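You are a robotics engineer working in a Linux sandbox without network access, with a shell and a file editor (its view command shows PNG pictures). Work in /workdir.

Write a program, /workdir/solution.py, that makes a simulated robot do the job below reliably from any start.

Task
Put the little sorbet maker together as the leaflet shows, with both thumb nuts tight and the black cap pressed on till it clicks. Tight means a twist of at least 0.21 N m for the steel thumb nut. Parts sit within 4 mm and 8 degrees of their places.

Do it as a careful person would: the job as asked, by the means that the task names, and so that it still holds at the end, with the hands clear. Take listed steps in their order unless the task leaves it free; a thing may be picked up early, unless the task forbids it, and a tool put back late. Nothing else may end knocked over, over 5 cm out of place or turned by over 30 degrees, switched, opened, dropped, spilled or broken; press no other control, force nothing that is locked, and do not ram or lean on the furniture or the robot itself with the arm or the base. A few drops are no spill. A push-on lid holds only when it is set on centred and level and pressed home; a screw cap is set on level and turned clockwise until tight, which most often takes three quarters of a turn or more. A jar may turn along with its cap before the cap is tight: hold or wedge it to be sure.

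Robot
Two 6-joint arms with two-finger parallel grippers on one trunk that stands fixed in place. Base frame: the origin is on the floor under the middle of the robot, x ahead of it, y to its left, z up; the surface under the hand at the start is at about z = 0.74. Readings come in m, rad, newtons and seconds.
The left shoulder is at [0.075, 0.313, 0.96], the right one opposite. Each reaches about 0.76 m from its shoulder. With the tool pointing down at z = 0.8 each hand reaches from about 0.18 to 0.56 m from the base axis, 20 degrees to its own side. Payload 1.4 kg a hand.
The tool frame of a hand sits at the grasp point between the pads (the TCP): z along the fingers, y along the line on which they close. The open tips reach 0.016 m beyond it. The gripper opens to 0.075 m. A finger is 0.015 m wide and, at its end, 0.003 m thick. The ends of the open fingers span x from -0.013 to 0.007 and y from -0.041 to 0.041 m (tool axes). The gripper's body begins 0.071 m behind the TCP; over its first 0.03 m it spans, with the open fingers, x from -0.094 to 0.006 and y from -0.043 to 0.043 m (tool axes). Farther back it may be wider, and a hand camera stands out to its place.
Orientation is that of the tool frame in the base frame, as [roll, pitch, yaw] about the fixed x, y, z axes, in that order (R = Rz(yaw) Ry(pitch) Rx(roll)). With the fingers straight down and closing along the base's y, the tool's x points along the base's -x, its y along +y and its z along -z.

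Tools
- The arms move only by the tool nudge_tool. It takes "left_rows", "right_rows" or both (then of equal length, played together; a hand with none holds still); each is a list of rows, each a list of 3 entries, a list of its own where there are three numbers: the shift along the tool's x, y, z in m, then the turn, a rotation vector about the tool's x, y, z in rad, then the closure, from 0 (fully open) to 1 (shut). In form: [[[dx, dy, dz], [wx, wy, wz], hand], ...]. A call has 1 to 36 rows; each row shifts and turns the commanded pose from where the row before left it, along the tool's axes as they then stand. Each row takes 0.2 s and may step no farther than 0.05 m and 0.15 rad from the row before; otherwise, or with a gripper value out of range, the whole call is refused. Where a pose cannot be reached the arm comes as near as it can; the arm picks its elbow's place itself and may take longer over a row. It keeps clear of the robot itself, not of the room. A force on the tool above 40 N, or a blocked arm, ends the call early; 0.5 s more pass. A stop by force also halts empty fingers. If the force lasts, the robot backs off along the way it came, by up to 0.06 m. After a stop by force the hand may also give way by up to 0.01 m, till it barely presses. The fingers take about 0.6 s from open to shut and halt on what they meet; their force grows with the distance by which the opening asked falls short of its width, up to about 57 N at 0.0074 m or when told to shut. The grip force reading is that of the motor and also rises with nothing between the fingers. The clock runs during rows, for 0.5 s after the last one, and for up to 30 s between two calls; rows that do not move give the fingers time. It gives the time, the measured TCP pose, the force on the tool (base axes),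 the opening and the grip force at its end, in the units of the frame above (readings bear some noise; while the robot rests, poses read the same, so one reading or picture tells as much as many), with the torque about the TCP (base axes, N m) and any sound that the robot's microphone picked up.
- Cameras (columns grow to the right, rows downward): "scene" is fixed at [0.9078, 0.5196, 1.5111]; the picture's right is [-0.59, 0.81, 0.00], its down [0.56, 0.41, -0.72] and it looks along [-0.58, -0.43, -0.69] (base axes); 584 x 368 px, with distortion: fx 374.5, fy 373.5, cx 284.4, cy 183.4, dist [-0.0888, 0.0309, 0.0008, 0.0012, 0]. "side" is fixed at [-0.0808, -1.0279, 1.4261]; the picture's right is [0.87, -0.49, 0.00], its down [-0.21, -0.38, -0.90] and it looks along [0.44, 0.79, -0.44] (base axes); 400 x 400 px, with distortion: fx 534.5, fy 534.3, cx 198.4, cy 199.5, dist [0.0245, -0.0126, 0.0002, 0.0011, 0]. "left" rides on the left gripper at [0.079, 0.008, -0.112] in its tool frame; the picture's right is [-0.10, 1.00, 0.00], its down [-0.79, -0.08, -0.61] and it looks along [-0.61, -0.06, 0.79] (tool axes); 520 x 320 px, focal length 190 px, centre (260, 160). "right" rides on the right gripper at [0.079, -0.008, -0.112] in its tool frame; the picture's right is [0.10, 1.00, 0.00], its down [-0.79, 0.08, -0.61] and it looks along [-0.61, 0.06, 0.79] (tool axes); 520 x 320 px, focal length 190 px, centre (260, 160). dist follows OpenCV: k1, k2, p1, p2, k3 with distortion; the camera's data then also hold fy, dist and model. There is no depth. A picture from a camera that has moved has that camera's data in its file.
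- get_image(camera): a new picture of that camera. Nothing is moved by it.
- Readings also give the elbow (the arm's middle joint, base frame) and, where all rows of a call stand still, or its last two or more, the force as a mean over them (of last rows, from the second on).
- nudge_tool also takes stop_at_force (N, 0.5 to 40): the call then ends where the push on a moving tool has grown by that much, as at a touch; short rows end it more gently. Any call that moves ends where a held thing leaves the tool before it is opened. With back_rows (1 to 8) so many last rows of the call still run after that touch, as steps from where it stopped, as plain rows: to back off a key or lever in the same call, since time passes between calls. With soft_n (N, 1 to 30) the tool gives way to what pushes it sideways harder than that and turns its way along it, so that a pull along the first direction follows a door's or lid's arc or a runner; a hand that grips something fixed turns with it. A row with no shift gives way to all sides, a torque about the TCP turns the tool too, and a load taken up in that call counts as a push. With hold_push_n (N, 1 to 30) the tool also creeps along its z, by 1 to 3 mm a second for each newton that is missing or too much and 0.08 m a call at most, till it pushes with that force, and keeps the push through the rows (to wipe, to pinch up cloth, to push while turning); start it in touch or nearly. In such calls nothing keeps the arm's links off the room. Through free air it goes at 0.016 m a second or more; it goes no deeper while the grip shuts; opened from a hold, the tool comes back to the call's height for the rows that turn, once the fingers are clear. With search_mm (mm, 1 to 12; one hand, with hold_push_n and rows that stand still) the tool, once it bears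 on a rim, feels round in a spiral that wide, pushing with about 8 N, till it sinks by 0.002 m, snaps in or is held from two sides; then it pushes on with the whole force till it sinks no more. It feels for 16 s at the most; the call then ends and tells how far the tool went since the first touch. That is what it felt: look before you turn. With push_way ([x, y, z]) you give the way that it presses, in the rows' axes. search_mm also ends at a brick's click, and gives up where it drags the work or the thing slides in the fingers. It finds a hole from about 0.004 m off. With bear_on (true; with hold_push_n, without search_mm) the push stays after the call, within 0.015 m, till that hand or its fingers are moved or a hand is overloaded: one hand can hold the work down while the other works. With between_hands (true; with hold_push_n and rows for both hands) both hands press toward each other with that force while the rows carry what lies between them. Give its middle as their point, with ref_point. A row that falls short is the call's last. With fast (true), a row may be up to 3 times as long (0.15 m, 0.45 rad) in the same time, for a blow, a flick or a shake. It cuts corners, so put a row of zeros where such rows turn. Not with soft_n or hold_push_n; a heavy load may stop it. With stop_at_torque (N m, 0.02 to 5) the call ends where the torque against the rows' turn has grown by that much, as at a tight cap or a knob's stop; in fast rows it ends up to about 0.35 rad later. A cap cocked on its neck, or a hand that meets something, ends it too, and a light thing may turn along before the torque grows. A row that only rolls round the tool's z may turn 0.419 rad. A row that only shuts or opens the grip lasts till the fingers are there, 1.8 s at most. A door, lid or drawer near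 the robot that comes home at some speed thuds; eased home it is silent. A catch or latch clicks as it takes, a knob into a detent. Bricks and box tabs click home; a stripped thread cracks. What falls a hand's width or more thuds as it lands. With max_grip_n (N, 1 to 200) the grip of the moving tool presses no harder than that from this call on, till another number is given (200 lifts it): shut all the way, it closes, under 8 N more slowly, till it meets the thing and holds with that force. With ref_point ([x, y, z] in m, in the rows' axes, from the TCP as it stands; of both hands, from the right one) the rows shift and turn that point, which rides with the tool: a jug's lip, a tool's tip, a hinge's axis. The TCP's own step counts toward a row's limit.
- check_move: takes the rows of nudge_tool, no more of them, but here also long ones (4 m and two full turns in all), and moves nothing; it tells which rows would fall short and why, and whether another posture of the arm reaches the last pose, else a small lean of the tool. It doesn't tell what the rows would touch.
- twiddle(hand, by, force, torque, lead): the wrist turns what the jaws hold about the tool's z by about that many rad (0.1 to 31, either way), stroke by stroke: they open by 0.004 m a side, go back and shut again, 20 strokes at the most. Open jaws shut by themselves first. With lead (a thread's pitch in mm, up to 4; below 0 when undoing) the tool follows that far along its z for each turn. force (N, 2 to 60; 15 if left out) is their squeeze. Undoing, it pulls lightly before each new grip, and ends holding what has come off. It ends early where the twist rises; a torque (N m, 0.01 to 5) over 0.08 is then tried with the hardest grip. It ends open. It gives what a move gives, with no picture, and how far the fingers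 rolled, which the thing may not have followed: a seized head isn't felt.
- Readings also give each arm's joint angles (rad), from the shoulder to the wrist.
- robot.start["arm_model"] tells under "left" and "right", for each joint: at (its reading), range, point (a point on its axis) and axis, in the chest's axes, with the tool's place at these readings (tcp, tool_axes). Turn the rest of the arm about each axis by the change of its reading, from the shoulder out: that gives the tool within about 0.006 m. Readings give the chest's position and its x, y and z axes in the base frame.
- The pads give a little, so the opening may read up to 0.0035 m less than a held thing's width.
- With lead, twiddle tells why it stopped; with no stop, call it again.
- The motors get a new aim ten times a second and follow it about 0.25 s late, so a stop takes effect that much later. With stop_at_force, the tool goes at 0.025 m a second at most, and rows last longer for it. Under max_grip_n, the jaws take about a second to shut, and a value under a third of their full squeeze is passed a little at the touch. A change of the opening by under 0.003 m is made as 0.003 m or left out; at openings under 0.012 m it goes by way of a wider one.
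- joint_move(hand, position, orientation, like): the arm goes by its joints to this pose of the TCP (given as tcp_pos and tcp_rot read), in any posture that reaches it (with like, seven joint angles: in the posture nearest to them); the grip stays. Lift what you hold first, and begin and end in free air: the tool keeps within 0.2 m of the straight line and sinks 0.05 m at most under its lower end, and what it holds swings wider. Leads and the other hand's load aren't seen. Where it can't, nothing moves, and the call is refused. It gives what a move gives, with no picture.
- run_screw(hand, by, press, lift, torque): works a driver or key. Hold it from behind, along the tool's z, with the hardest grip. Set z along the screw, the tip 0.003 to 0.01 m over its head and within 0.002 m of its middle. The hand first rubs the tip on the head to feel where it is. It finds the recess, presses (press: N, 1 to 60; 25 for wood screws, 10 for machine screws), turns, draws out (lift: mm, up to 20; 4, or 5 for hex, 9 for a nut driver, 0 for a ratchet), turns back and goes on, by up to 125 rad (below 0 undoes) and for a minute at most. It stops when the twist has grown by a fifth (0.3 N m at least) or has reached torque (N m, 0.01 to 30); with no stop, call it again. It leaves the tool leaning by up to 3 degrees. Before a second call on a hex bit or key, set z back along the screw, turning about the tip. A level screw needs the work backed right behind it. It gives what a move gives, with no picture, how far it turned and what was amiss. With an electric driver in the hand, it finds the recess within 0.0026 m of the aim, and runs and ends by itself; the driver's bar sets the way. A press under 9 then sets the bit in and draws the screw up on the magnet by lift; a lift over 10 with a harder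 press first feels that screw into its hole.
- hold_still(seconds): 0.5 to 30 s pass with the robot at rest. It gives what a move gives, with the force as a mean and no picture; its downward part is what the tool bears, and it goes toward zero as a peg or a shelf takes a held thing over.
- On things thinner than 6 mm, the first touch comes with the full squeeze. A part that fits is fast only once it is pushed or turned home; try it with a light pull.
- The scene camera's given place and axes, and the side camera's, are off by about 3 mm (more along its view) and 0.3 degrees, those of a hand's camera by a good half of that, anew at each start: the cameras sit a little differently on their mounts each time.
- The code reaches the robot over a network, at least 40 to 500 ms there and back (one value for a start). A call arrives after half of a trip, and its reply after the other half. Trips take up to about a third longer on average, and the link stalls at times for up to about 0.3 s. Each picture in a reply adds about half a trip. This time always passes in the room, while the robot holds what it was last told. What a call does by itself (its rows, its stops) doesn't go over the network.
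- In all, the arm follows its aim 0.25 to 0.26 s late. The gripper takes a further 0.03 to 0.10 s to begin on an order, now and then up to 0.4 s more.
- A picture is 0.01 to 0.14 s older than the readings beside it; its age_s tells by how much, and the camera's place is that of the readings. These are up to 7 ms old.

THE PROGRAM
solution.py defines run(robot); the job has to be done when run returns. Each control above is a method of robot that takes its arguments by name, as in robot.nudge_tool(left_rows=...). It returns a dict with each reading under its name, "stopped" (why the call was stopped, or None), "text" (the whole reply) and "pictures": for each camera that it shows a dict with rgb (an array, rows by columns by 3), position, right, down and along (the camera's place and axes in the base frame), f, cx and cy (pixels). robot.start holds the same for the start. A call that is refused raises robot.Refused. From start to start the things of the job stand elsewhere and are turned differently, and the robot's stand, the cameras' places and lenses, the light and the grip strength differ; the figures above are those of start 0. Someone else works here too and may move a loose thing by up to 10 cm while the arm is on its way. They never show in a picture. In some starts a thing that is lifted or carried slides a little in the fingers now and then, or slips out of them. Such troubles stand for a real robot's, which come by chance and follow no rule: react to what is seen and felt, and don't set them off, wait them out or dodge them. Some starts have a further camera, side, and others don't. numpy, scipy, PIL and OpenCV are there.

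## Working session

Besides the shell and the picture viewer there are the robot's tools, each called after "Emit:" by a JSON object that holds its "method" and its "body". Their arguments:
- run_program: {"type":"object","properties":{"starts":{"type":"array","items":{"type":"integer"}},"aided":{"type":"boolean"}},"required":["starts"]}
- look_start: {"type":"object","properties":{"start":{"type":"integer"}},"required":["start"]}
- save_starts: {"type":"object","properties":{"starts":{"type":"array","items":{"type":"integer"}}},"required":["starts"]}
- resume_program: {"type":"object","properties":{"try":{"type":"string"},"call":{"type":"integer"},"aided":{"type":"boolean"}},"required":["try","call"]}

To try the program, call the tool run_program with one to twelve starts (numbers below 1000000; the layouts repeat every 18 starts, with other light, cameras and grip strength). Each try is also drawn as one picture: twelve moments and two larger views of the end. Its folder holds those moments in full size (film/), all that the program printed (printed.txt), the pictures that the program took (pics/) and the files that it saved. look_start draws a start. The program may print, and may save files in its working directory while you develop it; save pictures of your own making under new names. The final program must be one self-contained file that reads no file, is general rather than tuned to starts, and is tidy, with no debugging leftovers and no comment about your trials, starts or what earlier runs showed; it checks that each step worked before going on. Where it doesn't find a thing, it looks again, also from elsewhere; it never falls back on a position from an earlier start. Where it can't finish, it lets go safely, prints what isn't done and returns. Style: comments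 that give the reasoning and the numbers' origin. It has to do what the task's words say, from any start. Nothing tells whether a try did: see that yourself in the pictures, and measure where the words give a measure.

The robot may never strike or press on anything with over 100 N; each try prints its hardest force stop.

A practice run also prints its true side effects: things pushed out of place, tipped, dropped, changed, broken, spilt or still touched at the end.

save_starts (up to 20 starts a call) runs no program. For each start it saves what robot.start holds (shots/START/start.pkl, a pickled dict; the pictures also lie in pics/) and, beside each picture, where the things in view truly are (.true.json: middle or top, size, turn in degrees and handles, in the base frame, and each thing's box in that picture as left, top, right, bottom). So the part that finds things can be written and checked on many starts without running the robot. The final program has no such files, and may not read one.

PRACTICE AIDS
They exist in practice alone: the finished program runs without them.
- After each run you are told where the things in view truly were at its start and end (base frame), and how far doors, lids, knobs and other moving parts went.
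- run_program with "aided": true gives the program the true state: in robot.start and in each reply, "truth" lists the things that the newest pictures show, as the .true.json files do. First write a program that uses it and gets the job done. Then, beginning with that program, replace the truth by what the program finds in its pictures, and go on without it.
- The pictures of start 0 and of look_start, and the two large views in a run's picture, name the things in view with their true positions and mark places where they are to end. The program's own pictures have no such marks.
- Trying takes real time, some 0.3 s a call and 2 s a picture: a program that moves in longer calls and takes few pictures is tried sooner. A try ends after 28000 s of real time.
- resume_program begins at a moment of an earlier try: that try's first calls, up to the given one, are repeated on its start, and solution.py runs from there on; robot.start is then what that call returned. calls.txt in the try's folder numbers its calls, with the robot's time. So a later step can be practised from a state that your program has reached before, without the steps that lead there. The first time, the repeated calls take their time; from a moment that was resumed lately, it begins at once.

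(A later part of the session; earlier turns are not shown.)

```bash
cd /workdir; cat src/k_job.py; cat rec.py; cat build.sh
```

```text
# ----------------------------------------------------------------------------
# The job.
# ----------------------------------------------------------------------------
def fmt(v, k=1e3): return np.round(np.asarray(v) * k, 1).tolist()


class Step:
    """How a part goes in. Heights (mm) are those of the part's origin in the frame of what it meets."""

    def __init__(self, shape, mass, seat, entries, x=0, yaw=0.0):
        self.shape, self.mass = shape, mass
        self.entries = [(target, height * MM, play * MM) for target, height, play in entries]
        self.rise = (max(FLOOR[entries[0][0]] + entries[0][1], 145) + 20 - seat) * MM
        # All the right ways to sit, in the pail's frame; a nut may end at any heading.
        self.seats = upright(np.array([x, 0, seat]) * MM, yaw) @ symmetries(PAIL if shape in (DASHER, BRIDGE, CRANK) else CAN)
        # The points of the part that have to be in line, in its own frame.
        self.probes = np.array([[x, 0, 0] for x in ((-STUD_X, STUD_X) if shape is BRIDGE else (0,))]) * MM


FLOOR = {PAIL: 0, CAN: 14, DASHER: 18}
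# Each entry: what the part meets, at which height of that, and the play (mm) if it is so little that it needs care.
STEPS = [Step(CAN, 0.28, 14, [(PAIL, 30, 1.3)]),
         Step(DASHER, 0.15, 18, [(CAN, 135, 0)]),
         Step(LID, 0.16, 142, [(DASHER, 189, 0), (DASHER, 178, 0), (DASHER, 158, 0), (CAN, 135, 1.5)]),
         Step(BRIDGE, 0.42, 172, [(DASHER, 196, 0), (DASHER, 185, 0), (PAIL, STUD_TOP, 0.9), (DASHER, 165, 0)]),
         Step(NUT, 0.05, 184, [(PAIL, STUD_TOP, 0.6)], x=STUD_X),
         Step(NUT, 0.05, 184, [(PAIL, STUD_TOP, 0.6)], x=-STUD_X),
         Step(CRANK, 0.1, 184, [(DASHER, 196, 1.5), (DASHER, 185, 0.6)], yaw=90 * DEG),
         Step(CAP, 0.01, 203, [(DASHER, 196, 0.8)])]
HOVER = 4.5 * MM


def align(view, body, others, reach=0.012):
    """The shift across the line of sight that puts body's edges on those in the picture."""
    sight = unit(apply(body.pose, body.shape.middle) - view.camera[:3, 3])
    right = unit(np.cross(view.camera[:3, 1], sight))
    pose, _ = search([view], body.shape, [body.pose], grid([reach] * 2, 0.7 * MM) @ [right, np.cross(sight, right)], others)
    return pose[:3, 3] - body.position


class Fitting:
    """A held part on its way to a seat (a pose in the pail's frame)."""

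    def __init__(self, job, arm, step, seat):
        self.job, self.arm, self.step, self.seat = job, arm, step, seat
        self.targets = list(dict.fromkeys(job.part(shape) for shape, _, _ in step.entries))

    def at(self, shape, height):
        """The part's pose when its origin is at this height of the pail or of a thing in it."""
        pose = self.job.part(PAIL).pose @ self.seat
        pose[:3, 3] = apply(self.job.part(shape).pose, np.r_[self.seat[:2, 3], height])
        return pose

    def hand(self, shape, height):
        return self.at(shape, height) @ inv(self.arm.grip)

    def above(self, shape, height):
        """How far the part's highest probe is above that."""
        probes = self.step.probes
        return (apply(self.arm.pose @ self.arm.grip, probes) - apply(self.at(shape, height), probes))[:, 2].max()


class Job(Scene):
    def part(self, shape, k=0):
        return [body for body in self.things if body.shape is shape][k]

    def set_fingers(self, arm, opening, **options):
        arm.closure = float(np.clip(1 - opening / FULL_OPENING, 0, 1))
        arm.follow([arm.goal] * 3, **options)

    def arrive(self, arm, T, up, learn=0.5):
        """Come down on T from up above it."""
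        path = arm.solve(line(shift(up) @ T, T, norm(up) / 4.5), arm.play)
        if joint_room(path).min() < 0:
            raise Trouble("a straight move is out of reach")
        # Joints that the way down hardly moves get a run-up of their own, or friction would leave them anywhere.
        travel = path[-1] - path[0]
        way = np.where(np.abs(travel) > 0.004, np.sign(travel), np.where(arm.way < 0, -1, 1))
        extra = way * np.maximum(0.016 - np.abs(travel), 0)
        path -= np.outer(np.linspace(1, 0, len(path)), extra)
        path[-1] = arm.solve(T, way)
        back = np.linspace(arm.goal, path[0], 2 + int(np.abs(path[0] - arm.goal).max() / 0.04))[1:]
        if arm.follow([*back, path[0], *path[1:-1], (path[-2] + 3 * path[-1]) / 4, path[-1]]):
            raise Trouble("the hand met something on its way down")
        print('   arrive', fmt(difference(arm.pose, T)), fmt(arm.q - arm.goal), fmt(arm.bias))
        arm.learn(learn)

    def sighted(self, views, body):
        """Fit body anew to close views."""
        others = self.but(body)
        pose, _ = search(views, body.shape, [body.pose], grid([0.008, 0.008, 0], 0.5 * MM), others)
        lean = 0.005 if tilt(body.pose) < 1e-6 else 0.04
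        new = Body(body.shape, pose, [0.003, 0.003, 0.0015, lean, lean, 0.08])
        fit(views, [new], others, trust=0.3)
        print('  sighted', body.shape.name, fmt(difference(new.pose, body.pose)), round(new.score, 2), round(new.seen))
        self.record(views, [new], others)
        if new.score < 0.42:
            raise Trouble(f"the {body.shape.name} is not where it was", body)
        body.pose = new.pose
        set_upright(body)

    def pick(self, body, move, mass):
        arm = move.arm
        self.park(self.other(arm))
        arm.closure, arm.opening = 1 - move.opening / FULL_OPENING, max(arm.opening, move.opening)
        T = body.pose @ move.hand
        up, height = way_in(T), hover_height(body, T)
        views = []
        for more in (0.09, 0.05):
            q = arm.solve(shift(up * (height + more)) @ T)
            if joint_room(q) > 0.05 and self.room(arm).gap(q)[0] > 0.01:
                self.travel(arm, q)
                views.append(self.look(arm))
                self.sighted(views, body)
                views[0].spread, T = 2.5 * VIEW_SPREAD, body.pose @ move.hand
                break
        self.travel(arm, arm.solve(shift(up * height) @ T))
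        views.append(self.look(arm))
        self.sighted(views, body)
        T = body.pose @ move.hand
        for _ in range(3):
            self.arrive(arm, shift(up * (height - 0.016)) @ T, up * 0.02)
            if norm(difference(arm.pose, arm.target)[:3]) < 1.5 * MM:
                break
        arm.follow(arm.straight(T, 0.006))
        print('  at pick', fmt(difference(arm.pose, T)))
        self.set_fingers(arm, 0, max_grip_n=30 if body.shape is CAP else 200)
        print('  closed', fmt(difference(arm.pose, T)), arm.opening, arm.reply[arm.side + '_grasp_force'])
        if abs(arm.opening - move.width + 0.001) > 0.004:
            raise Trouble(f"the fingers closed to {arm.opening / MM:.0f} mm on the {body.shape.name}", body)
        arm.held, arm.grip = body, inv(arm.pose) @ body.pose
        arm.load = np.r_[apply(arm.grip, body.shape.middle), mass]
        arm.follow(arm.straight(shift(up * 0.036) @ arm.target, 0.006))
        print('  lifted', fmt(difference(arm.pose, arm.target)), arm.opening, fmt(arm.force, 1))
        self.check_grip(arm)

    def check_grip(self, arm):
        """See how the part sits in the fingers."""
        view, body = self.look(arm), arm.held
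        others = self.but(body)
        new = Body(body.shape, shift(align(view, body, others, 0.006)) @ body.pose, [0.0015] * 3 + [0.03] * 3)
        fit([view], [new], others, trust=0.2)
        print('  grip', fmt(difference(new.pose, body.pose)), round(new.score, 2), round(new.seen))
        self.record([view], [new], others)
        arm.grip, body.score = inv(view.tool) @ new.pose, new.score
        return view

    def bring_observer(self, arm, step, targets, postures):
        """Put the other hand's camera where it best tells how the held part lies to its targets."""
        observer, own = self.other(arm), copy.copy(self.last_view[arm])
        own.colour, own.q = None, postures[0]
        own.place(own.rest)
        held = Body(step.shape, own.tool @ arm.grip, [0.002] * 3 + [0.03] * 3)
        bodies = [held] + [Body(t.shape, t.pose, [0.003] * 3 + [0.02] * 3) for t in targets]
        others = self.but(arm.held, *targets)
        probes = apply(held.pose, step.probes)
        # How the probes shift against each target when the cameras and the bodies move.
        rows = []
        for k, target in enumerate(targets, 1):
            for probe in probes:
                J = np.zeros((2 + len(bodies), 3, 6))
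                J[2] = np.c_[np.eye(3), np.cross(np.eye(3), probe - held.position).T]
                J[2 + k] = -np.c_[np.eye(3), np.cross(np.eye(3), probe - target.position).T]
                rows.append(np.hstack(J) * [[1], [1], [0.4]])
        rows = np.vstack(rows)
        known = np.diag(np.concatenate([VIEW_SPREAD, LOOSE_VIEW] + [b.spread for b in bodies]) ** -2)
        index = np.r_[0:6, 12:len(known)]
        known[np.ix_(index, index)] += 0.03 * edge_equations([own], bodies, others, 1)[0]
        hand = arm_as_body(arm)
        hand.pose = own.tool

        def doubt(view):
            view.blockers, H = [hand], known.copy()
            H[6:, 6:] += 0.03 * edge_equations([view], bodies, others, 1)[0]
            return np.trace(rows @ np.linalg.solve(H, rows.T))

        centre = probes.mean(0)
        options = [view for view in self.lookouts(observer, centre, self.room(observer, postures=postures), count=120)
                   if unit(view.camera[:3, 3] - centre)[2] > 0.15][:60]
        best = min(options, key=doubt)
        print('  observer options', len(options), best.q.round(2), fmt(best.camera[:3, 3] - centre), fmt(np.sqrt(doubt(best) / len(rows) * 3)))
        self.travel(observer, best.q)

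    def measure(self, arm, body, targets):
        """Fit the part and what it is to meet to both hands' pictures; the working hand's camera sets the frame."""
        pail = self.part(PAIL)
        own = self.check_grip(arm) if arm.held else self.look(arm)
        side = self.look(self.other(arm))
        side.spread = LOOSE_VIEW
        # The other arm's calibration may be a centimetre off in such a posture, so the pail tells where its camera is.
        others = self.but(pail)
        side.set_camera(shift(-align(side, pail, others)) @ side.camera)
        side.set_camera(*fit([side], [Body(PAIL, pail.pose, [1e-5] * 6)], others, (4, 3, 2, 1.5), 0.1))
        change = shift(-align(side, body, self.but(body), 0.006))
        side.set_camera(change @ side.camera)
        self.shift_with(pail, change @ pail.pose)
        old = list(dict.fromkeys([body, pail, *targets]))
        new = [Body(b.shape, b.pose, [0.002] * 3 + [0.03 if b is body else 0.01] * 3) for b in old]
        others = self.but(*old)
        cameras = fit([own, side], new, others, trust=0.1)
        for b, n in zip(old, new):
            print('  measured', b.shape.name, fmt(difference(n.pose, b.pose)), round(n.score, 2), round(n.seen), fmt(difference(inv(new[1].pose) @ n.pose, np.eye(4))))
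        print('    change', fmt(change[:3, 3]), 'side', fmt(side.rest), 'pail', fmt(new[1].position), fmt(tilt(new[1].pose)))
        if new[1].score < 0.33:
            self.record([own, side], new, others)
            raise Trouble('the pail is not where it was', pail)
        self.shift_with(pail, new[1].pose)
        for b, n in zip(old, new):
            b.pose = n.pose
        if arm.held:
            arm.grip = inv(own.tool) @ body.pose
        own.set_camera(cameras[0]); side.set_camera(cameras[1])
        self.record([own, side], new, others)
        own.set_camera(own.frames[6] @ arm.mount())

    def record(self, views, bodies, others):
        self.shots.append(([copy.copy(v) for v in views], [copy.copy(b) for b in bodies], [copy.copy(b) for b in others]))

    def trim(self, arm, probes, wanted, tolerance):
        """Set the wrist so that the shoulder alone will lower the probes (tool frame) onto the wanted points.

        A joint that moves stops anywhere within some mrad, but one at rest stays put. So only the joints that
        have to are moved, again and again till the readings agree.
        """
        joints = np.arange(3, 4 + len(probes))
        for attempt in range(7):
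            now = apply(arm.pose, probes)
            J = np.array([jacobian(arm.frames, point)[:3] for point in now])
            dip = (wanted - now)[:, 2].mean() / J[:, 2, 1].mean()
            miss = (now + J[..., 1] * dip - wanted)[:, :2]
            print('    trim', fmt(miss), fmt((now - wanted)[:, 2]))
            if norm(miss).max() < tolerance:
                break
            levers = J[:, :2, joints].reshape(-1, len(joints))
            change = np.zeros(6)
            change[joints] = np.linalg.lstsq(levers, -miss.ravel(), rcond=None)[0]
            change[joints] *= np.abs(change[joints]) * np.abs(levers).max(0) > 0.4 * tolerance
            if not change.any():
                break
            arm.freeze()
            goal = arm.goal + np.clip(change, -0.04, 0.04)
            run_up = np.sign(change) * np.maximum(np.abs(goal - arm.goal), 0.016)
            arm.follow([goal - run_up * share for share in (1, 1, 0.7, 0.4, 0.15, 0)])
            arm.bias += 0.25 * np.clip(arm.goal - arm.q, -0.01, 0.01) * (change != 0)

    def dip(self, arm, point, drop):
        """Lower a point (tool frame) by the shoulder alone; the pail's top is about level with it."""
        arm.freeze()
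        turn = -drop / jacobian(arm.frames, apply(arm.pose, point))[2, 1]
        arm.follow(np.linspace(arm.goal, arm.goal + turn * np.eye(6)[1], 5)[1:])

    def bring(self, body, move, step):
        """Carry the held part over its place and measure it there."""
        arm, pail = move.arm, self.part(PAIL)
        seat = move.seat
        fitting = Fitting(self, arm, step, seat)
        self.travel(arm, arm.solve(fitting.hand(PAIL, seat[2, 3] + step.rise)))
        heights = [(shape, height + HOVER) for shape, height, play in step.entries if play]
        heights += [(PAIL, seat[2, 3] + step.rise), (PAIL, seat[2, 3])]
        tight = list(dict.fromkeys(self.part(shape) for shape, _, play in step.entries if play))
        self.bring_observer(arm, step, tight or fitting.targets, [arm.solve(fitting.hand(*h)) for h in heights])
        self.measure(arm, body, fitting.targets)
        return fitting

    def enter(self, fitting, shape, height, play, tries=12):
        """Lower the held part past one entry."""
        arm, step = fitting.arm, fitting.step
        above, hand = functools.partial(fitting.above, shape, height), functools.partial(fitting.hand, shape)
        if above() > 0.025:
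            arm.follow(arm.straight(hand(height + HOVER + 0.012)))
        if not play:
            if step.entries[0][:2] == (shape, height):
                self.arrive(arm, hand(height + HOVER), 0.015 * EZ)
            arm.follow(arm.straight(hand(height - 0.005), 0.004))
            print('  through', shape.name, fmt(height), fmt(above()))
            if above() < -2.5 * MM:
                return True
        for attempt in range(tries):
            if attempt % 2 == 0:
                self.arrive(arm, hand(height + HOVER), 0.012 * EZ, 0.3)
                self.measure(arm, arm.held, fitting.targets)
            else:
                self.dip(arm, arm.grip[:3, 3], above() - HOVER)
            aside = (play or MM) * 0.55 * np.sqrt(attempt) * np.array([np.cos(2.4 * attempt), np.sin(2.4 * attempt), 0])
            wanted = apply(fitting.at(shape, height), step.probes)
            self.trim(arm, apply(arm.grip, step.probes), wanted + aside, 0.4 * (play or MM))
            self.dip(arm, arm.grip[:3, 3], above() + 0.007)
            print('  peck', shape.name, fmt(height), fmt(aside), fmt(apply(arm.pose @ arm.grip, step.probes) - wanted), fmt(arm.force, 1), arm.reply.get('sound'))
            if above() < -2.5 * MM:
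                return True
        return False

    def choose(self, bodies, step):
        """The part to take and the move that brings it to its seat; it may first have to be set down elsewhere."""
        pail = self.part(PAIL)

        def direct(body):
            move = plan_move(self.arms, self.room, body, pail.pose @ step.seats, step.rise, step.shape is NUT)
            move.body, move.seat = body, inv(pail.pose) @ move.goal if move.arm else None
            return move

        for arm in self.arms:
            self.park(arm)
        move = min(map(direct, bodies), key=lambda move: move.cost)
        if move.arm:
            return move
        for body in bodies:
            for poses in itertools.islice(free_spots(body.shape, self.part(BENCH), self.but(body)), 8):
                move, pose = plan_move(self.arms, self.room, body, poses, 0.03), body.pose
                if move.arm:
                    body.pose = move.goal
                    useful, body.pose = direct(body).arm, pose
                    if useful:
                        self.pick(body, move, step.mass)
                        self.set_down(move.arm, move.goal, move.opening)
                        return self.choose([body], step)
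        raise Trouble(f"no way was found to take the {step.shape.name}")

    def set_down(self, arm, pose, opening):
        """Put the held part on the table."""
        body = arm.held
        self.travel(arm, arm.solve(shift(0, 0, 0.03) @ pose @ inv(arm.grip)))
        self.check_grip(arm)
        arm.follow(arm.straight(shift(0, 0, -0.002) @ pose @ inv(arm.grip), 0.004))
        self.release(arm, opening)
        body.pose = pose
        self.sighted([self.look(arm)], body)

    def place(self, move, step):
        arm, body, pail = move.arm, move.body, self.part(PAIL)
        fitting = self.bring(body, move, step)
        for entry in step.entries:
            if not self.enter(fitting, *entry):
                raise Trouble(f"the {body.shape.name} does not go in")
        seat = fitting.seat
        if body.shape is NUT:
            self.screw(fitting, move)
        elif body.shape is CAP:
            self.press(fitting)
        else:
            arm.follow(arm.straight(fitting.hand(PAIL, seat[2, 3] - 0.003), 0.004))
        print('  seat', fmt(difference(arm.pose @ arm.grip, fitting.at(PAIL, seat[2, 3]))), fmt(arm.force, 1))
        self.release(arm, move.opening)
        self.measure(arm, body, fitting.targets)
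        print('  released at', fmt(difference(body.pose, pail.pose @ seat)))
        self.assembled.append(body)

    def press(self, fitting):
        """Push the held cap down, harder and harder, till it clicks."""
        arm = fitting.arm
        arm.follow(arm.straight(fitting.hand(PAIL, fitting.seat[2, 3]), 0.004))
        down = arm.pushing(arm.grip[:3, 3], -EZ)
        for force in range(3, 34, 3):
            stopped = arm.follow([arm.goal] * 3, np.outer(force - np.array([2, 1, 0]), down))
            print('  press', force, fmt(fitting.above(PAIL, fitting.seat[2, 3])), fmt(difference(arm.pose, arm.target)), fmt(arm.force, 1))
            if stopped or 'click' in arm.reply['text']:
                break
        arm.follow([arm.goal] * 4, np.outer(force * np.array([0.7, 0.4, 0.2, 0]), down))

    def recover(self, doubtful):
        """After a trouble: have the hands empty and up, and find what may have moved."""
        for arm in self.arms:
            body = arm.held
            if body:
                self.check_grip(arm)
                if body.score < 0.3:
                    arm.held, arm.load = None, NO_LOAD
                doubtful = [*doubtful, body]
            if not arm.held and arm.closure > 0.9:
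                self.set_fingers(arm, arm.opening + 0.016)
            top = max(apply(b.pose, b.shape.points)[:, 2].max() for b in self.assembled)
            low = apply(arm.pose @ arm.grip, body.shape.points)[:, 2].min() if arm.held else arm.pose[2, 3] - 0.02
            path = arm.solve(line(arm.target, shift(0, 0, max(top + 0.02 - low, 0.001)) @ arm.target), arm.play)
            arm.follow(list(itertools.takewhile(lambda q: joint_room(q) > 0.02, path)))
        if self.part(PAIL) in doubtful:
            self.locate(self.part(PAIL))
        for arm in self.arms:
            if arm.held:
                self.put_aside(arm)
        for body in dict.fromkeys(doubtful):
            if body.shape is not PAIL:
                self.locate(body)

    def put_aside(self, arm):
        body = arm.held
        self.park(self.other(arm))
        room = Room(arm, self.but(body), arm.opening + 0.016)
        for poses in free_spots(body.shape, self.part(BENCH), self.but(body)):
            costs = stance_cost(room, poses @ inv(arm.grip), [0.03 * EZ])
            if np.isfinite(costs.min()):
                return self.set_down(arm, poses[costs.argmin()], arm.opening + 0.016)
        raise Trouble(f"there is no room to set the {body.shape.name} down")

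    def do(self, step):
        for attempt in range(4):
            bodies = [body for body in self.things if body.shape is step.shape and body not in self.assembled]
            try:
                for body in bodies:
                    if body.score < SURE[body.shape]:
                        self.locate(body)
                move = self.choose(bodies, step)
                print(step.shape.name, move.arm.side, round(move.cost, 1), 't', move.arm.reply['t'])
                self.pick(move.body, move, step.mass)
                return self.place(move, step)
            except Trouble as trouble:
                print("Trouble:", trouble.args[0], 't', max(a.reply['t'] for a in self.arms))
                self.recover(trouble.args[1:])
        raise Trouble(f"the {step.shape.name} is not in its place")

    def release(self, arm, opening):
        body = arm.held
        body.pose = arm.pose @ arm.grip
        arm.held, arm.load = None, NO_LOAD
        arm.freeze()
        self.set_fingers(arm, opening)
        T = arm.target
        arm.follow(arm.straight(shift(0, 0, hover_height(body, T)) @ T, 0.008))



import pickle as _pk, time as _tm, traceback as _tb, os as _os
class Recorder:
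    def __init__(s, robot): s._r=robot; s.start=robot.start; s.Refused=robot.Refused; s.log=[]; s.n=0
    def __getattr__(s, name):
        def call(**kw):
            t0=_tm.time()
            try: r=getattr(s._r,name)(**kw)
            except s.Refused as e: s.log.append((name,kw,('REFUSED',str(e)))); raise
            s.n+=1; s.log.append((name,kw,r)); r["real"]=(t0,_tm.time()); return r
        return call
    def save(s): _pk.dump((s.start,s.log),open('log.pkl','wb'))
_SH={s.name:s for s in (BENCH,PAIL,CAN,DASHER,LID,BRIDGE,NUT,CRANK,CAP,UNSEEN.shape)}
_CL={c.__name__:c for c in (Arm,Body,View,Move,Shape,Job,Fitting,Step)}
class _P(_pk.Pickler):
    def persistent_id(s,o):
        if isinstance(o,Recorder): return ('robot',)
        if isinstance(o,Shape) and _SH.get(o.name) is o: return ('shape',o.name)
        if isinstance(o,type) and _CL.get(o.__name__) is o: return ('class',o.__name__)
def _load(path,robot=None):
    class U(_pk.Unpickler):
        def persistent_load(s,p): return robot if p[0]=='robot' else _SH[p[1]] if p[0]=='shape' else _CL[p[1]]
    return U(open(path,'rb')).load()
def checkpoint(job,tag):
    shots,job.shots=job.shots,[]
    job.calls=job.robot.n; _P(open(f'state_{tag}.pkl','wb')).dump(job); job.shots=shots
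    print('== checkpoint',tag,'call',job.robot.n,'real %.0f'%(_tm.time()-_T0))
def restore(robot,path):
    job=_load(path,robot); robot.n=job.calls
    return job
def save_shots(job):
    for views,_,_ in job.shots:
        for v in views: v.field=v.tints=v.colour=None; v.clear=v.clear.astype(np.uint8)
    _P(open('shots.pkl','wb')).dump(job.shots)
_T0=_tm.time()
#!/bin/bash
# build.sh mains... : solution.py = src/*.py + mains
cat src/*.py "$@" > solution.py; python3 -m py_compile solution.py
```

```bash
cd /workdir; cat t5.py; echo ------; cat t6.py; echo -----; cat devlib.py; echo ----; cat tmp/r1.py; echo ----; cat tmp/r2.py; cat sub.py; ls runs
```

```text
def run(robot):
    robot=Recorder(robot); J=Job(robot); J.shots=[]
    try:
        J.survey(); checkpoint(J,'survey')
        rnd=spin(2,np.arange(24)*15*DEG); two=spin(2,np.arange(2)*np.pi)
        for S,seat,rise,entries in [(CAN,shift(0,0,.0155)@rnd,.15,[.0145]),(DASHER,shift(0,0,.018)@two,.155,[.1325]),(LID,shift(0,0,.144)@rnd,.09,[.07,.059,.039,.007]),(BRIDGE,shift(0,0,.172)@two,.062,[.042,.031,.025,.011])]:
            b=J.part(S)
            for a in J.arms: J.park(a)
            m=plan_move(J.arms,J.room,b,J.part(PAIL).pose@seat,rise); print(S.name,m.arm.side,m.cost)
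            J.pick(b,m); J.place(b,m,seat,rise,entries); checkpoint(J,S.name)
    except Exception: _tb.print_exc(); print(_tb.format_exc())
    finally: robot.save(); save_shots(J)
------
def run(robot):
    robot=Recorder(robot); J=restore(robot,'/workdir/runs/014_start9/state_dasher.pkl'); J.shots=[]
    J.assembled=[J.part(s) for s in (PAIL,CAN,DASHER)]
    try:
        for step in STEPS[2:4]:
            S=step.shape; b=J.part(S)
            for a in J.arms: J.park(a)
            m=plan_move(J.arms,J.room,b,J.part(PAIL).pose@step.seat@symmetries(S),step.rise); print(S.name,m.arm.side,m.cost)
            J.pick(b,m,step.mass); J.place(b,m,step); checkpoint(J,S.name)
        step=STEPS[4]; b=J.part(NUT,1); J.park(J.arms[1])
        m=plan_move(J.arms[:1],J.room,b,J.part(PAIL).pose@step.seat@symmetries(NUT),step.rise); print('nut',m.arm.side,m.cost,fmt(m.hand))
        J.pick(b,m,step.mass); J.fitting=J.bring(b,m,step); J.move=m; checkpoint(J,'nutover')
        print(J.enter(J.fitting,*step.entries[0],tries=1)); J.measure(m.arm,b,J.fitting.targets); checkpoint(J,'nuton')
    except Exception: print(_tb.format_exc())
    finally: robot.save(); save_shots(J)
-----
from dev import *
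import types,os
def arms_of(st):
    rb=types.SimpleNamespace(start=st); return {h:Arm(rb,h) for h in('left','right')}
def load9(path):
    st,log=pickle.load(open(path,'rb')); A=arms_of(st); V=[]
    for l in log:
        a=A[l['h']]
        if 'cmd' in l:
            a.read(l['r']); a.play=np.sign(l['cmd'][0]-np.array(l['r'][l['h']+'_joint angles'])[[0,1,3,4,5,6]])*([-1,1,1,1,1,-1] if l['h']=='left' else [1,1,1,1,-1,1])
        else: a.play=l['play']; a.opening=l['opening']
        v=View(a,l['pic']); v.tag=l.get('tag',''); v.l=l; V.append(v)
    return st,A,V
def calibrated(path,redo=False):
    st,A,V=load9(path); c=path.replace('log.pkl','cal.pkl')
    if redo or not os.path.exists(c):
        t=time.time();n=calibrate(list(A.values()),V,[find_features(v) for v in V]); print(path,time.time()-t,n)
        pickle.dump(([a.errors for a in A.values()],[v.rest for v in V]),open(c,'wb'))
    e,r=pickle.load(open(c,'rb'))
    for a,x in zip(A.values(),e): a.errors=x
    for v,x in zip(V,r): v.rest=x; v.place(x)
    return st,A,V
def truth(st):
    tr={}
    for t in st['truth']: tr.setdefault(t['name'],[]).append(t)
    return tr
def overlay(view,bodies,scale=4,box=None,others=(),draw=True,pad=10,size=None):
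    im=view.rgb[...,::-1]; P=[visible_edges(view,b,[o for o in (*bodies,*others) if o is not b])[1] for b in bodies]
    if box is None:
        a=np.vstack(P) if sum(map(len,P)) else np.array([[0,0],[519,319]]); lo=np.maximum(a.min(0)-pad,0).astype(int); hi=np.minimum(a.max(0)+pad,[520,320]).astype(int)
    else: lo,hi=np.array(box[:2]),np.array(box[2:])
    if size: scale=size/max(hi-lo)
    im=cv2.resize(im[lo[1]:hi[1],lo[0]:hi[0]],None,fx=scale,fy=scale,interpolation=cv2.INTER_CUBIC)
    if draw:
        for p,c in zip(P,[(255,0,255),(255,255,0),(0,255,255),(0,0,255)]*5):
            for u in (p-lo+0.5)*scale-0.5: cv2.circle(im,tuple(np.round(u*4).astype(int)),3,c,-1,cv2.LINE_AA,2)
    return cv2.rotate(im,cv2.ROTATE_180)
def montage(ims,cols,path='tmp/a.png'):
    H=max(i.shape[0] for i in ims);W=max(i.shape[1] for i in ims)
    ims=[cv2.copyMakeBorder(i,0,H-i.shape[0],0,W-i.shape[1],0) for i in ims]
    while len(ims)%cols: ims.append(np.zeros_like(ims[0]))
    cv2.imwrite(path,np.vstack([np.hstack(ims[i:i+cols]) for i in range(0,len(ims),cols)]))
def crop(view,c,r,size=400):
    u,d=view.project(np.array(c)); k=r/d*view.f
    M=np.array([[-2*k/size,0,u[0]+k],[0,-2*k/size,u[1]+k]])
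    return cv2.warpAffine(view.rgb[...,::-1],M,(size,size),flags=cv2.INTER_CUBIC|cv2.WARP_INVERSE_MAP)
def dimfit(views,maker,params,pose,free=None,reaches=(4,3,2,2,1.5,1.5,1,1,0.8,0.8,0.8),spread=None,others=(),sig=3.0,verbose=True):
    """fit pose + dimensions; maker(**params)->Shape"""
    params=dict(params); free=list(params) if free is None else free; p0=dict(params); n=len(free)
    spread=np.r_[[0.01]*3,[0.01,0.01,0.1]] if spread is None else np.array(spread)
    stiff=np.r_[spread,[sig]*n,np.tile(VIEW_SPREAD,len(views))]**-2.0
    rests=np.zeros((len(views),6)); pose0=pose
    for reach in reaches:
        S=maker(**params); H=np.diag(stiff); g=stiff*np.r_[difference(pose,pose0),[params[k]-p0[k] for k in free],rests.ravel()]
        Sd=[]
        for k in free:
            for d in (1e-3,-1e-3):
                s=maker(**{**params,k:params[k]+d})
                if len(s.points)==len(S.points): break
            Sd.append((s,d))
        fo=to=0
        for k,v in enumerate(views):
            v.place(v.rest+rests[k]); b=Body(S,pose)
            pts,px,nr,w=visible_edges(v,b,others)
            if len(pts)==0: continue
            eye=apply(inv(pose),v.camera[:3,3]); allp=S.edges_from(eye)[0]
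            from scipy.spatial import cKDTree
            idx=cKDTree(apply(pose,allp)).query(pts)[1]
            off,s=edge_offsets(v,px,nr,reach); fo+=w@(s*np.exp(-.5*(off/.7)**2)); to+=w.sum()
            w=w*s/(1+(off/reach)**2)**2/(0.5*reach)**2
            bp=(nr[:,None]@v.by_point(pts))[:,0]
            J=np.zeros((len(pts),len(stiff))); J[:,:3]=bp; J[:,3:6]=np.cross(pts-pose[:3,3],bp)
            for j,(sd,d) in enumerate(Sd):
                q=sd.edges_from(eye)[0]
                if len(q)==len(allp): J[:,6+j]=(((q-allp)[idx]/d@pose[:3,:3].T)*bp).sum(1)
            J[:,6+n+6*k:6+n+6*k+6]=np.c_[-bp,-np.cross(pts-v.camera[:3,3],bp)]
            H+=J.T*w@J; g-=J.T@(w*off)
        C=np.linalg.inv(H); st=-C@g; pose=moved(pose,st[:6])
        for j,k in enumerate(free): params[k]+=st[6+j]
        rests+=st[6+n:].reshape(-1,6)
    for k,v in enumerate(views): v.place(v.rest+rests[k])
    sd=np.sqrt(np.diag(C))
    if verbose: print('pos',pose[:3,3],'yaw %.1f tilt %.1f score %.2f'%(heading(pose)/DEG,tilt(pose)/DEG,fo/to),' '.join('%s=%.2f(%.2f)'%(k,params[k],sd[6+j]) for j,k in enumerate(free)))
    return Body(maker(**params),pose),params
def ortho(V,z,x0,x1,y0,y1,step=0.001,n=None):
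    X,Y=np.meshgrid(np.arange(x1,x0,-step),np.arange(y1,y0,-step),indexing='ij'); P=np.dstack([X,Y,0*X+z]); S=[]
    for v in V:
        px,d=v.project(P); ok=(sample(v.clear,px)>.99)&(d>0.05)&(d<0.55)
        if ok.mean()>0.05: S.append(np.where(ok[...,None],sample(v.rgb,px).astype(np.float32),np.nan))
    import warnings; warnings.simplefilter('ignore')
    return np.nan_to_num(np.nanmedian(S,0)).astype(np.uint8)[...,::-1].copy()
def layout(s):
    out={}
    for f in glob.glob(f'/workdir/shots/{s}/pics/*.true.json'):
        j=json.load(open(f)); j=j if isinstance(j,list) else j.get('things',j)
        for t in j:
            l=out.setdefault(t['name'],[])
            if not any(np.allclose(t['centre'],u['centre']) for u in l): l.append(t)
    return out
NAMES={'little sorbet pail':PAIL,'little cream can':CAN,'little dasher':DASHER,'can lid':LID,'iron bridge':BRIDGE,'little crank':CRANK,'steel thumb nut':NUT,'shaft cap':CAP}
def middle(S): return (S.points.min(0)+S.points.max(0))/2 if S is not CAP else np.array([0,0,.01])
def sub(path,*pairs):
    s=open(path).read()
    for a,b in pairs:
        assert s.count(a)==1,(path,s.count(a),a); s=s.replace(a,b)
    open(path,'w').write(s)
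def survey_of(run,stage='cal'):
    """Scene + calibrated survey views of a recorded run"""
    st,log=pickle.load(open(f'/workdir/runs/{run}/log.pkl','rb')); meta=pickle.load(open(f'/workdir/runs/{run}/views.pkl','rb'))
    S=Scene(types.SimpleNamespace(start=st)); A={a.side:a for a in S.arms}; V=[]; tr={}
    pics=[(r,log[i-1][2]) for i,(n,k,r) in enumerate(log) if n=='get_image']
    for (side,play,op),(r,before) in zip(meta,pics):
        a=A[side]; a.read(before); a.play,a.opening=play,op; V.append(View(a,r['pictures'][side]))
        for t in r.get('truth',[]):
            l=tr.setdefault(t['name'],[])
            if not any(np.allclose(t['centre'],u['centre'],atol=.003) for u in l): l.append(t)
    c=f'/workdir/runs/{run}/{stage}.pkl'
    if stage=='cal' and not os.path.exists(c):
        S.tracks=calibrate(S.arms,V[:24]); save_stage(run,stage,S,V)
    e,r,S.tracks,things=pickle.load(open(c,'rb'))
    for a in S.arms: a.skew=np.mean([v.skew for v in V if v.arm is a],0)
    for v in V: v.q=v.arm.angles(v.reading)
    for a,x in zip(S.arms,e): a.errors=x.copy(); a.q=a.goal=PARK*MIRROR[a.side]; a.aim=forward(a.side,a.q)
    for v,x in zip(V,r): v.rest=x; v.place(x)
    S.things=[]; S.hazards=[]
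    for n,P,sc in things: b=Body(SHAPES[n],P); b.score=sc; S.things.append(b)
    return S,V,tr
SHAPES={s.name:s for s in [BENCH,*NAMES.values()]}
def save_stage(run,stage,S,V):
    pickle.dump(([a.errors for a in S.arms],[v.rest for v in V],S.tracks,[(b.shape.name,b.pose,b.score) for b in S.things if b.shape.name!='unseen']),open(f'/workdir/runs/{run}/{stage}.pkl','wb'))
RUNS={int(p.split('start')[1]):os.path.basename(p) for p in glob.glob('/workdir/runs/01[123]_start*')}
RUNS=dict(sorted(RUNS.items()))
def tname(S): return [k for k in NAMES if NAMES[k] is S][0]
def miss(b,tr):
    d=[apply(b.pose,middle(b.shape))-t['centre'] for t in tr.get(tname(b.shape),[])]
    return min(d,key=norm) if d else np.ones(3)
def pmap(f,xs):
    import multiprocessing as mp
    cv2.setNumThreads(1)
    with mp.Pool(2) as p: return p.map(f,list(xs),1)
def _dev_unpickle(path,robot=None):
    SH={s.name:s for s in (BENCH,PAIL,CAN,DASHER,LID,BRIDGE,NUT,CRANK,CAP,UNSEEN.shape)}
    class U(pickle.Unpickler):
        def persistent_load(s,p): return robot if p[0]=='robot' else SH[p[1]] if p[0]=='shape' else globals()[p[1]]
    return U(open(path,'rb')).load()
def revive(v):
    v.clear=v.clear.astype(np.float32)
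    smooth = cv2.GaussianBlur(v.rgb.astype(np.float32), (0, 0), 0.6)
    v.colour = cv2.cvtColor(smooth, cv2.COLOR_RGB2YCrCb) * np.float32([1, 1.5, 1.5])
    r, g, b = np.moveaxis(smooth, 2, 0)
    v.tints = np.clip(np.dstack([14 * (g - r) / (r + g + 20) - 0.7, 8 * (r - 2.2 * g) / (r + g + b + 20) - 0.25, 2.5 - smooth.max(2) / 35]), 0, 1)
    v.field = cv2.GaussianBlur(edge_field(v.colour, v.faint) * v.clear[..., None], (0, 0), 0.8)
def shots_of(run):
    S=_dev_unpickle(f'/workdir/runs/{run}/shots.pkl')
    for s in S:
        for v in s[0]: revive(v)
    return S
----
import sys; sys.path.insert(0,'/workdir')
from devlib import *
st,log=pickle.load(open(sys.argv[1]+'/log.pkl','rb'))
last={}
for i,(n,k,r) in enumerate(log,1):
    if n=='get_image':
        for t in r.get('truth',[]):
            if t['name'] in NAMES and t['name']!='steel thumb nut':
                key=(tuple(t['centre']),t.get('yaw_deg'),tuple(t.get('size',[])))
                if last.get(t['name'])!=key:
                    last[t['name']]=key; print(i,{a:b for a,b in t.items() if a not in('box',)})
----
import sys; sys.path.insert(0,'/workdir')
from devlib import *
S=shots_of(sys.argv[1]); ims=[]
if len(sys.argv)==2:
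    for k,(V,B,O) in enumerate(S): print(k,B[0].shape.name,len(V),'%.2f'%B[0].score,end=' | ')
for k in map(int,sys.argv[2:]):
    V,B,O=S[k]
    for v in V:
        c=apply(B[0].pose,B[0].shape.middle); r=max(.03,norm(B[0].shape.high-B[0].shape.low)*.55); u,d=v.project(c); r=r/d*v.f
        lo=np.clip(u-r,0,[500,300]).astype(int); hi=np.clip(u+r,20,[520,320]).astype(int)
        for d in (False,True): ims.append(overlay(v,B,box=[*lo,*hi],others=O,size=400,draw=d))
if ims: montage(ims,4)
def sub(path,*pairs):
    s=open(path).read()
    for a,b in pairs:
        assert s.count(a)==1,(path,s.count(a),a); s=s.replace(a,b)
    open(path,'w').write(s)
def between(path,a,b,new):
    s=open(path).read(); assert s.count(a)==1,(path,s.count(a),a); i=s.index(a); j=s.index(b,i+1) if b else len(s)
    open(path,'w').write(s[:i]+new+s[j:])
002_start0
003_start0
004_start0
005_start0
005_start1
005_start16
005_start9
006_start1
007_start1
007_start2
008_start1
009_start12
009_start17
010_start1
011_start0
011_start2
012_start1
012_start3
012_start4
012_start5
012_start6
012_start7
012_start8
012_start9
013_start10
013_start11
013_start12
013_start13
013_start14
013_start15
013_start16
013_start17
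014_start9
015_start9
016_start9
017_start1
017_start5
017_start7
017_start9
```

```bash
cd /workdir; python3 - <<'E'
import pickle
st,log=pickle.load(open('runs/016_start9/log.pkl','rb'))
for n,k,r in log[::-1]:
    if n=='get_image':
        for t in r['truth']: print(t)
        break
for n,k,r in log[::-1]:
    if n=='nudge_tool':
        print(r.keys()); print(r['text']); break
E
ls runs/017_start9; cat runs/017_start9/*.txt | head -30
```

```text
{'name': 'little sorbet pail', 'centre': [0.322, -0.036, 0.838], 'size': [0.226, 0.162, 0.197], 'yaw': 160.0, 'tilt': 0, 'foot_top_z': [0.74, 0.937]}
{'name': 'little cream can', 'centre': [0.322, -0.036, 0.821], 'size': [0.084, 0.084, 0.135], 'yaw': -36.0, 'tilt': 0, 'foot_top_z': [0.754, 0.889]}
{'name': 'little dasher', 'centre': [0.322, -0.036, 0.856], 'size': [0.073, 0.073, 0.196], 'yaw': -21.0, 'tilt': 0, 'foot_top_z': [0.758, 0.954]}
{'name': 'can lid', 'centre': [0.323, -0.036, 0.895], 'size': [0.092, 0.092, 0.027], 'yaw': 47.0, 'tilt': 0, 'foot_top_z': [0.882, 0.909]}
{'name': 'iron bridge', 'centre': [0.32, -0.037, 0.917], 'size': [0.224, 0.03, 0.012], 'yaw': -21.0, 'tilt': 0, 'foot_top_z': [0.911, 0.923]}
{'name': 'little crank', 'centre': [0.383, 0.176, 0.777], 'size': [0.089, 0.024, 0.066], 'yaw': -27.0, 'tilt': 9, 'foot_top_z': [0.738, 0.817]}
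{'name': 'steel thumb nut', 'centre': [0.387, 0.384, 0.749], 'size': [0.029, 0.025, 0.018], 'yaw': 82.0, 'tilt': 0, 'foot_top_z': [0.74, 0.758]}
{'name': 'steel thumb nut', 'centre': [0.241, 0.0, 0.943], 'size': [0.029, 0.025, 0.018], 'yaw': -139.0, 'tilt': 87, 'foot_top_z': [0.93, 0.957]}
{'name': 'shaft cap', 'centre': [0.499, 0.027, 0.75], 'size': [0.022, 0.022, 0.02], 'yaw': -119.0, 'tilt': 0, 'foot_top_z': [0.74, 0.76]}
{'name': 'sorbet maker leaflet', 'centre': [0.629, 0.167, 0.873], 'size': [0.42, 0.193, 0.265], 'yaw': -90.0, 'tilt': 0, 'foot_top_z': [0.74, 1.005]}
dict_keys(['stopped', 'text', 't', 'left_tcp_pos', 'left_tcp_rot', 'left_ft_force', 'left_ft_torque', 'left_opening', 'left_grasp_force', 'left_joint angles', 'left_elbow', 'right_tcp_pos', 'right_tcp_rot', 'right_ft_force', 'right_ft_torque', 'right_opening', 'right_grasp_force', 'right_joint angles', 'right_elbow', "left joints allow a turn about the tool's z of", 'chest position', 'chest axes', 'truth', 'pictures', 'real'])
t: 476.9
left_tcp_pos: [0.2403, -0.0036, 0.9699]
left_tcp_rot: [-3.117, -0.817, -2.435]
left_ft_force: [0.2, 1.1, 3.9]
left_ft_torque: [0.05, -0.08, -0.02]
left_opening: 0.0103
left_grasp_force: 56.1
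left_joint angles: [0.604, 0.44, 0.0, 1.674, 1.262, 0.78, 1.223]
left_elbow: [0.169, 0.2249, 1.1989]
right_tcp_pos: [0.2148, -0.0799, 0.981]
right_tcp_rot: [3.049, -0.178, 2.529]
right_ft_force: [0.4, 0.3, 1.2]
right_ft_torque: [0.01, 0.0, 0.06]
right_opening: 0.044
right_grasp_force: 0.0
right_joint angles: [0.679, -0.042, 0.0, 1.908, 1.236, 1.374, 1.304]
right_elbow: [0.0671, -0.294, 1.2241]
left joints allow a turn about the tool's z of: [3.491, -0.698]
chest position: [0.0, -0.0001, 0.9599]
chest axes: [[1.0, 0.0, 0.0], [0.0, 1.0, 0.0], [0.0, 0.0, 1.0]]
cal.pkl
calls.txt
film
film.png
lev.pkl
log.pkl
pics
printed.txt
solution.py
views.pkl
1 3.4 s nudge_tool
2 7.2 s nudge_tool
3 10.0 s nudge_tool
4 10.1 s get_image
5 14.2 s nudge_tool
6 14.2 s get_image
7 17.1 s nudge_tool
8 17.2 s get_image
9 22.3 s nudge_tool
10 22.4 s get_image
11 25.7 s nudge_tool
12 25.8 s get_image
13 28.1 s nudge_tool
14 28.1 s get_image
15 32.2 s nudge_tool
16 32.3 s get_image
17 36.2 s nudge_tool
18 36.3 s get_image
19 38.6 s nudge_tool
20 38.7 s get_image
21 40.7 s nudge_tool
22 40.8 s get_image
23 44.5 s nudge_tool
24 44.6 s get_image
25 50.3 s nudge_tool
26 50.4 s get_image
27 54.5 s nudge_tool
28 57.3 s nudge_tool
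29 57.4 s get_image
30 61.5 s nudge_tool
```

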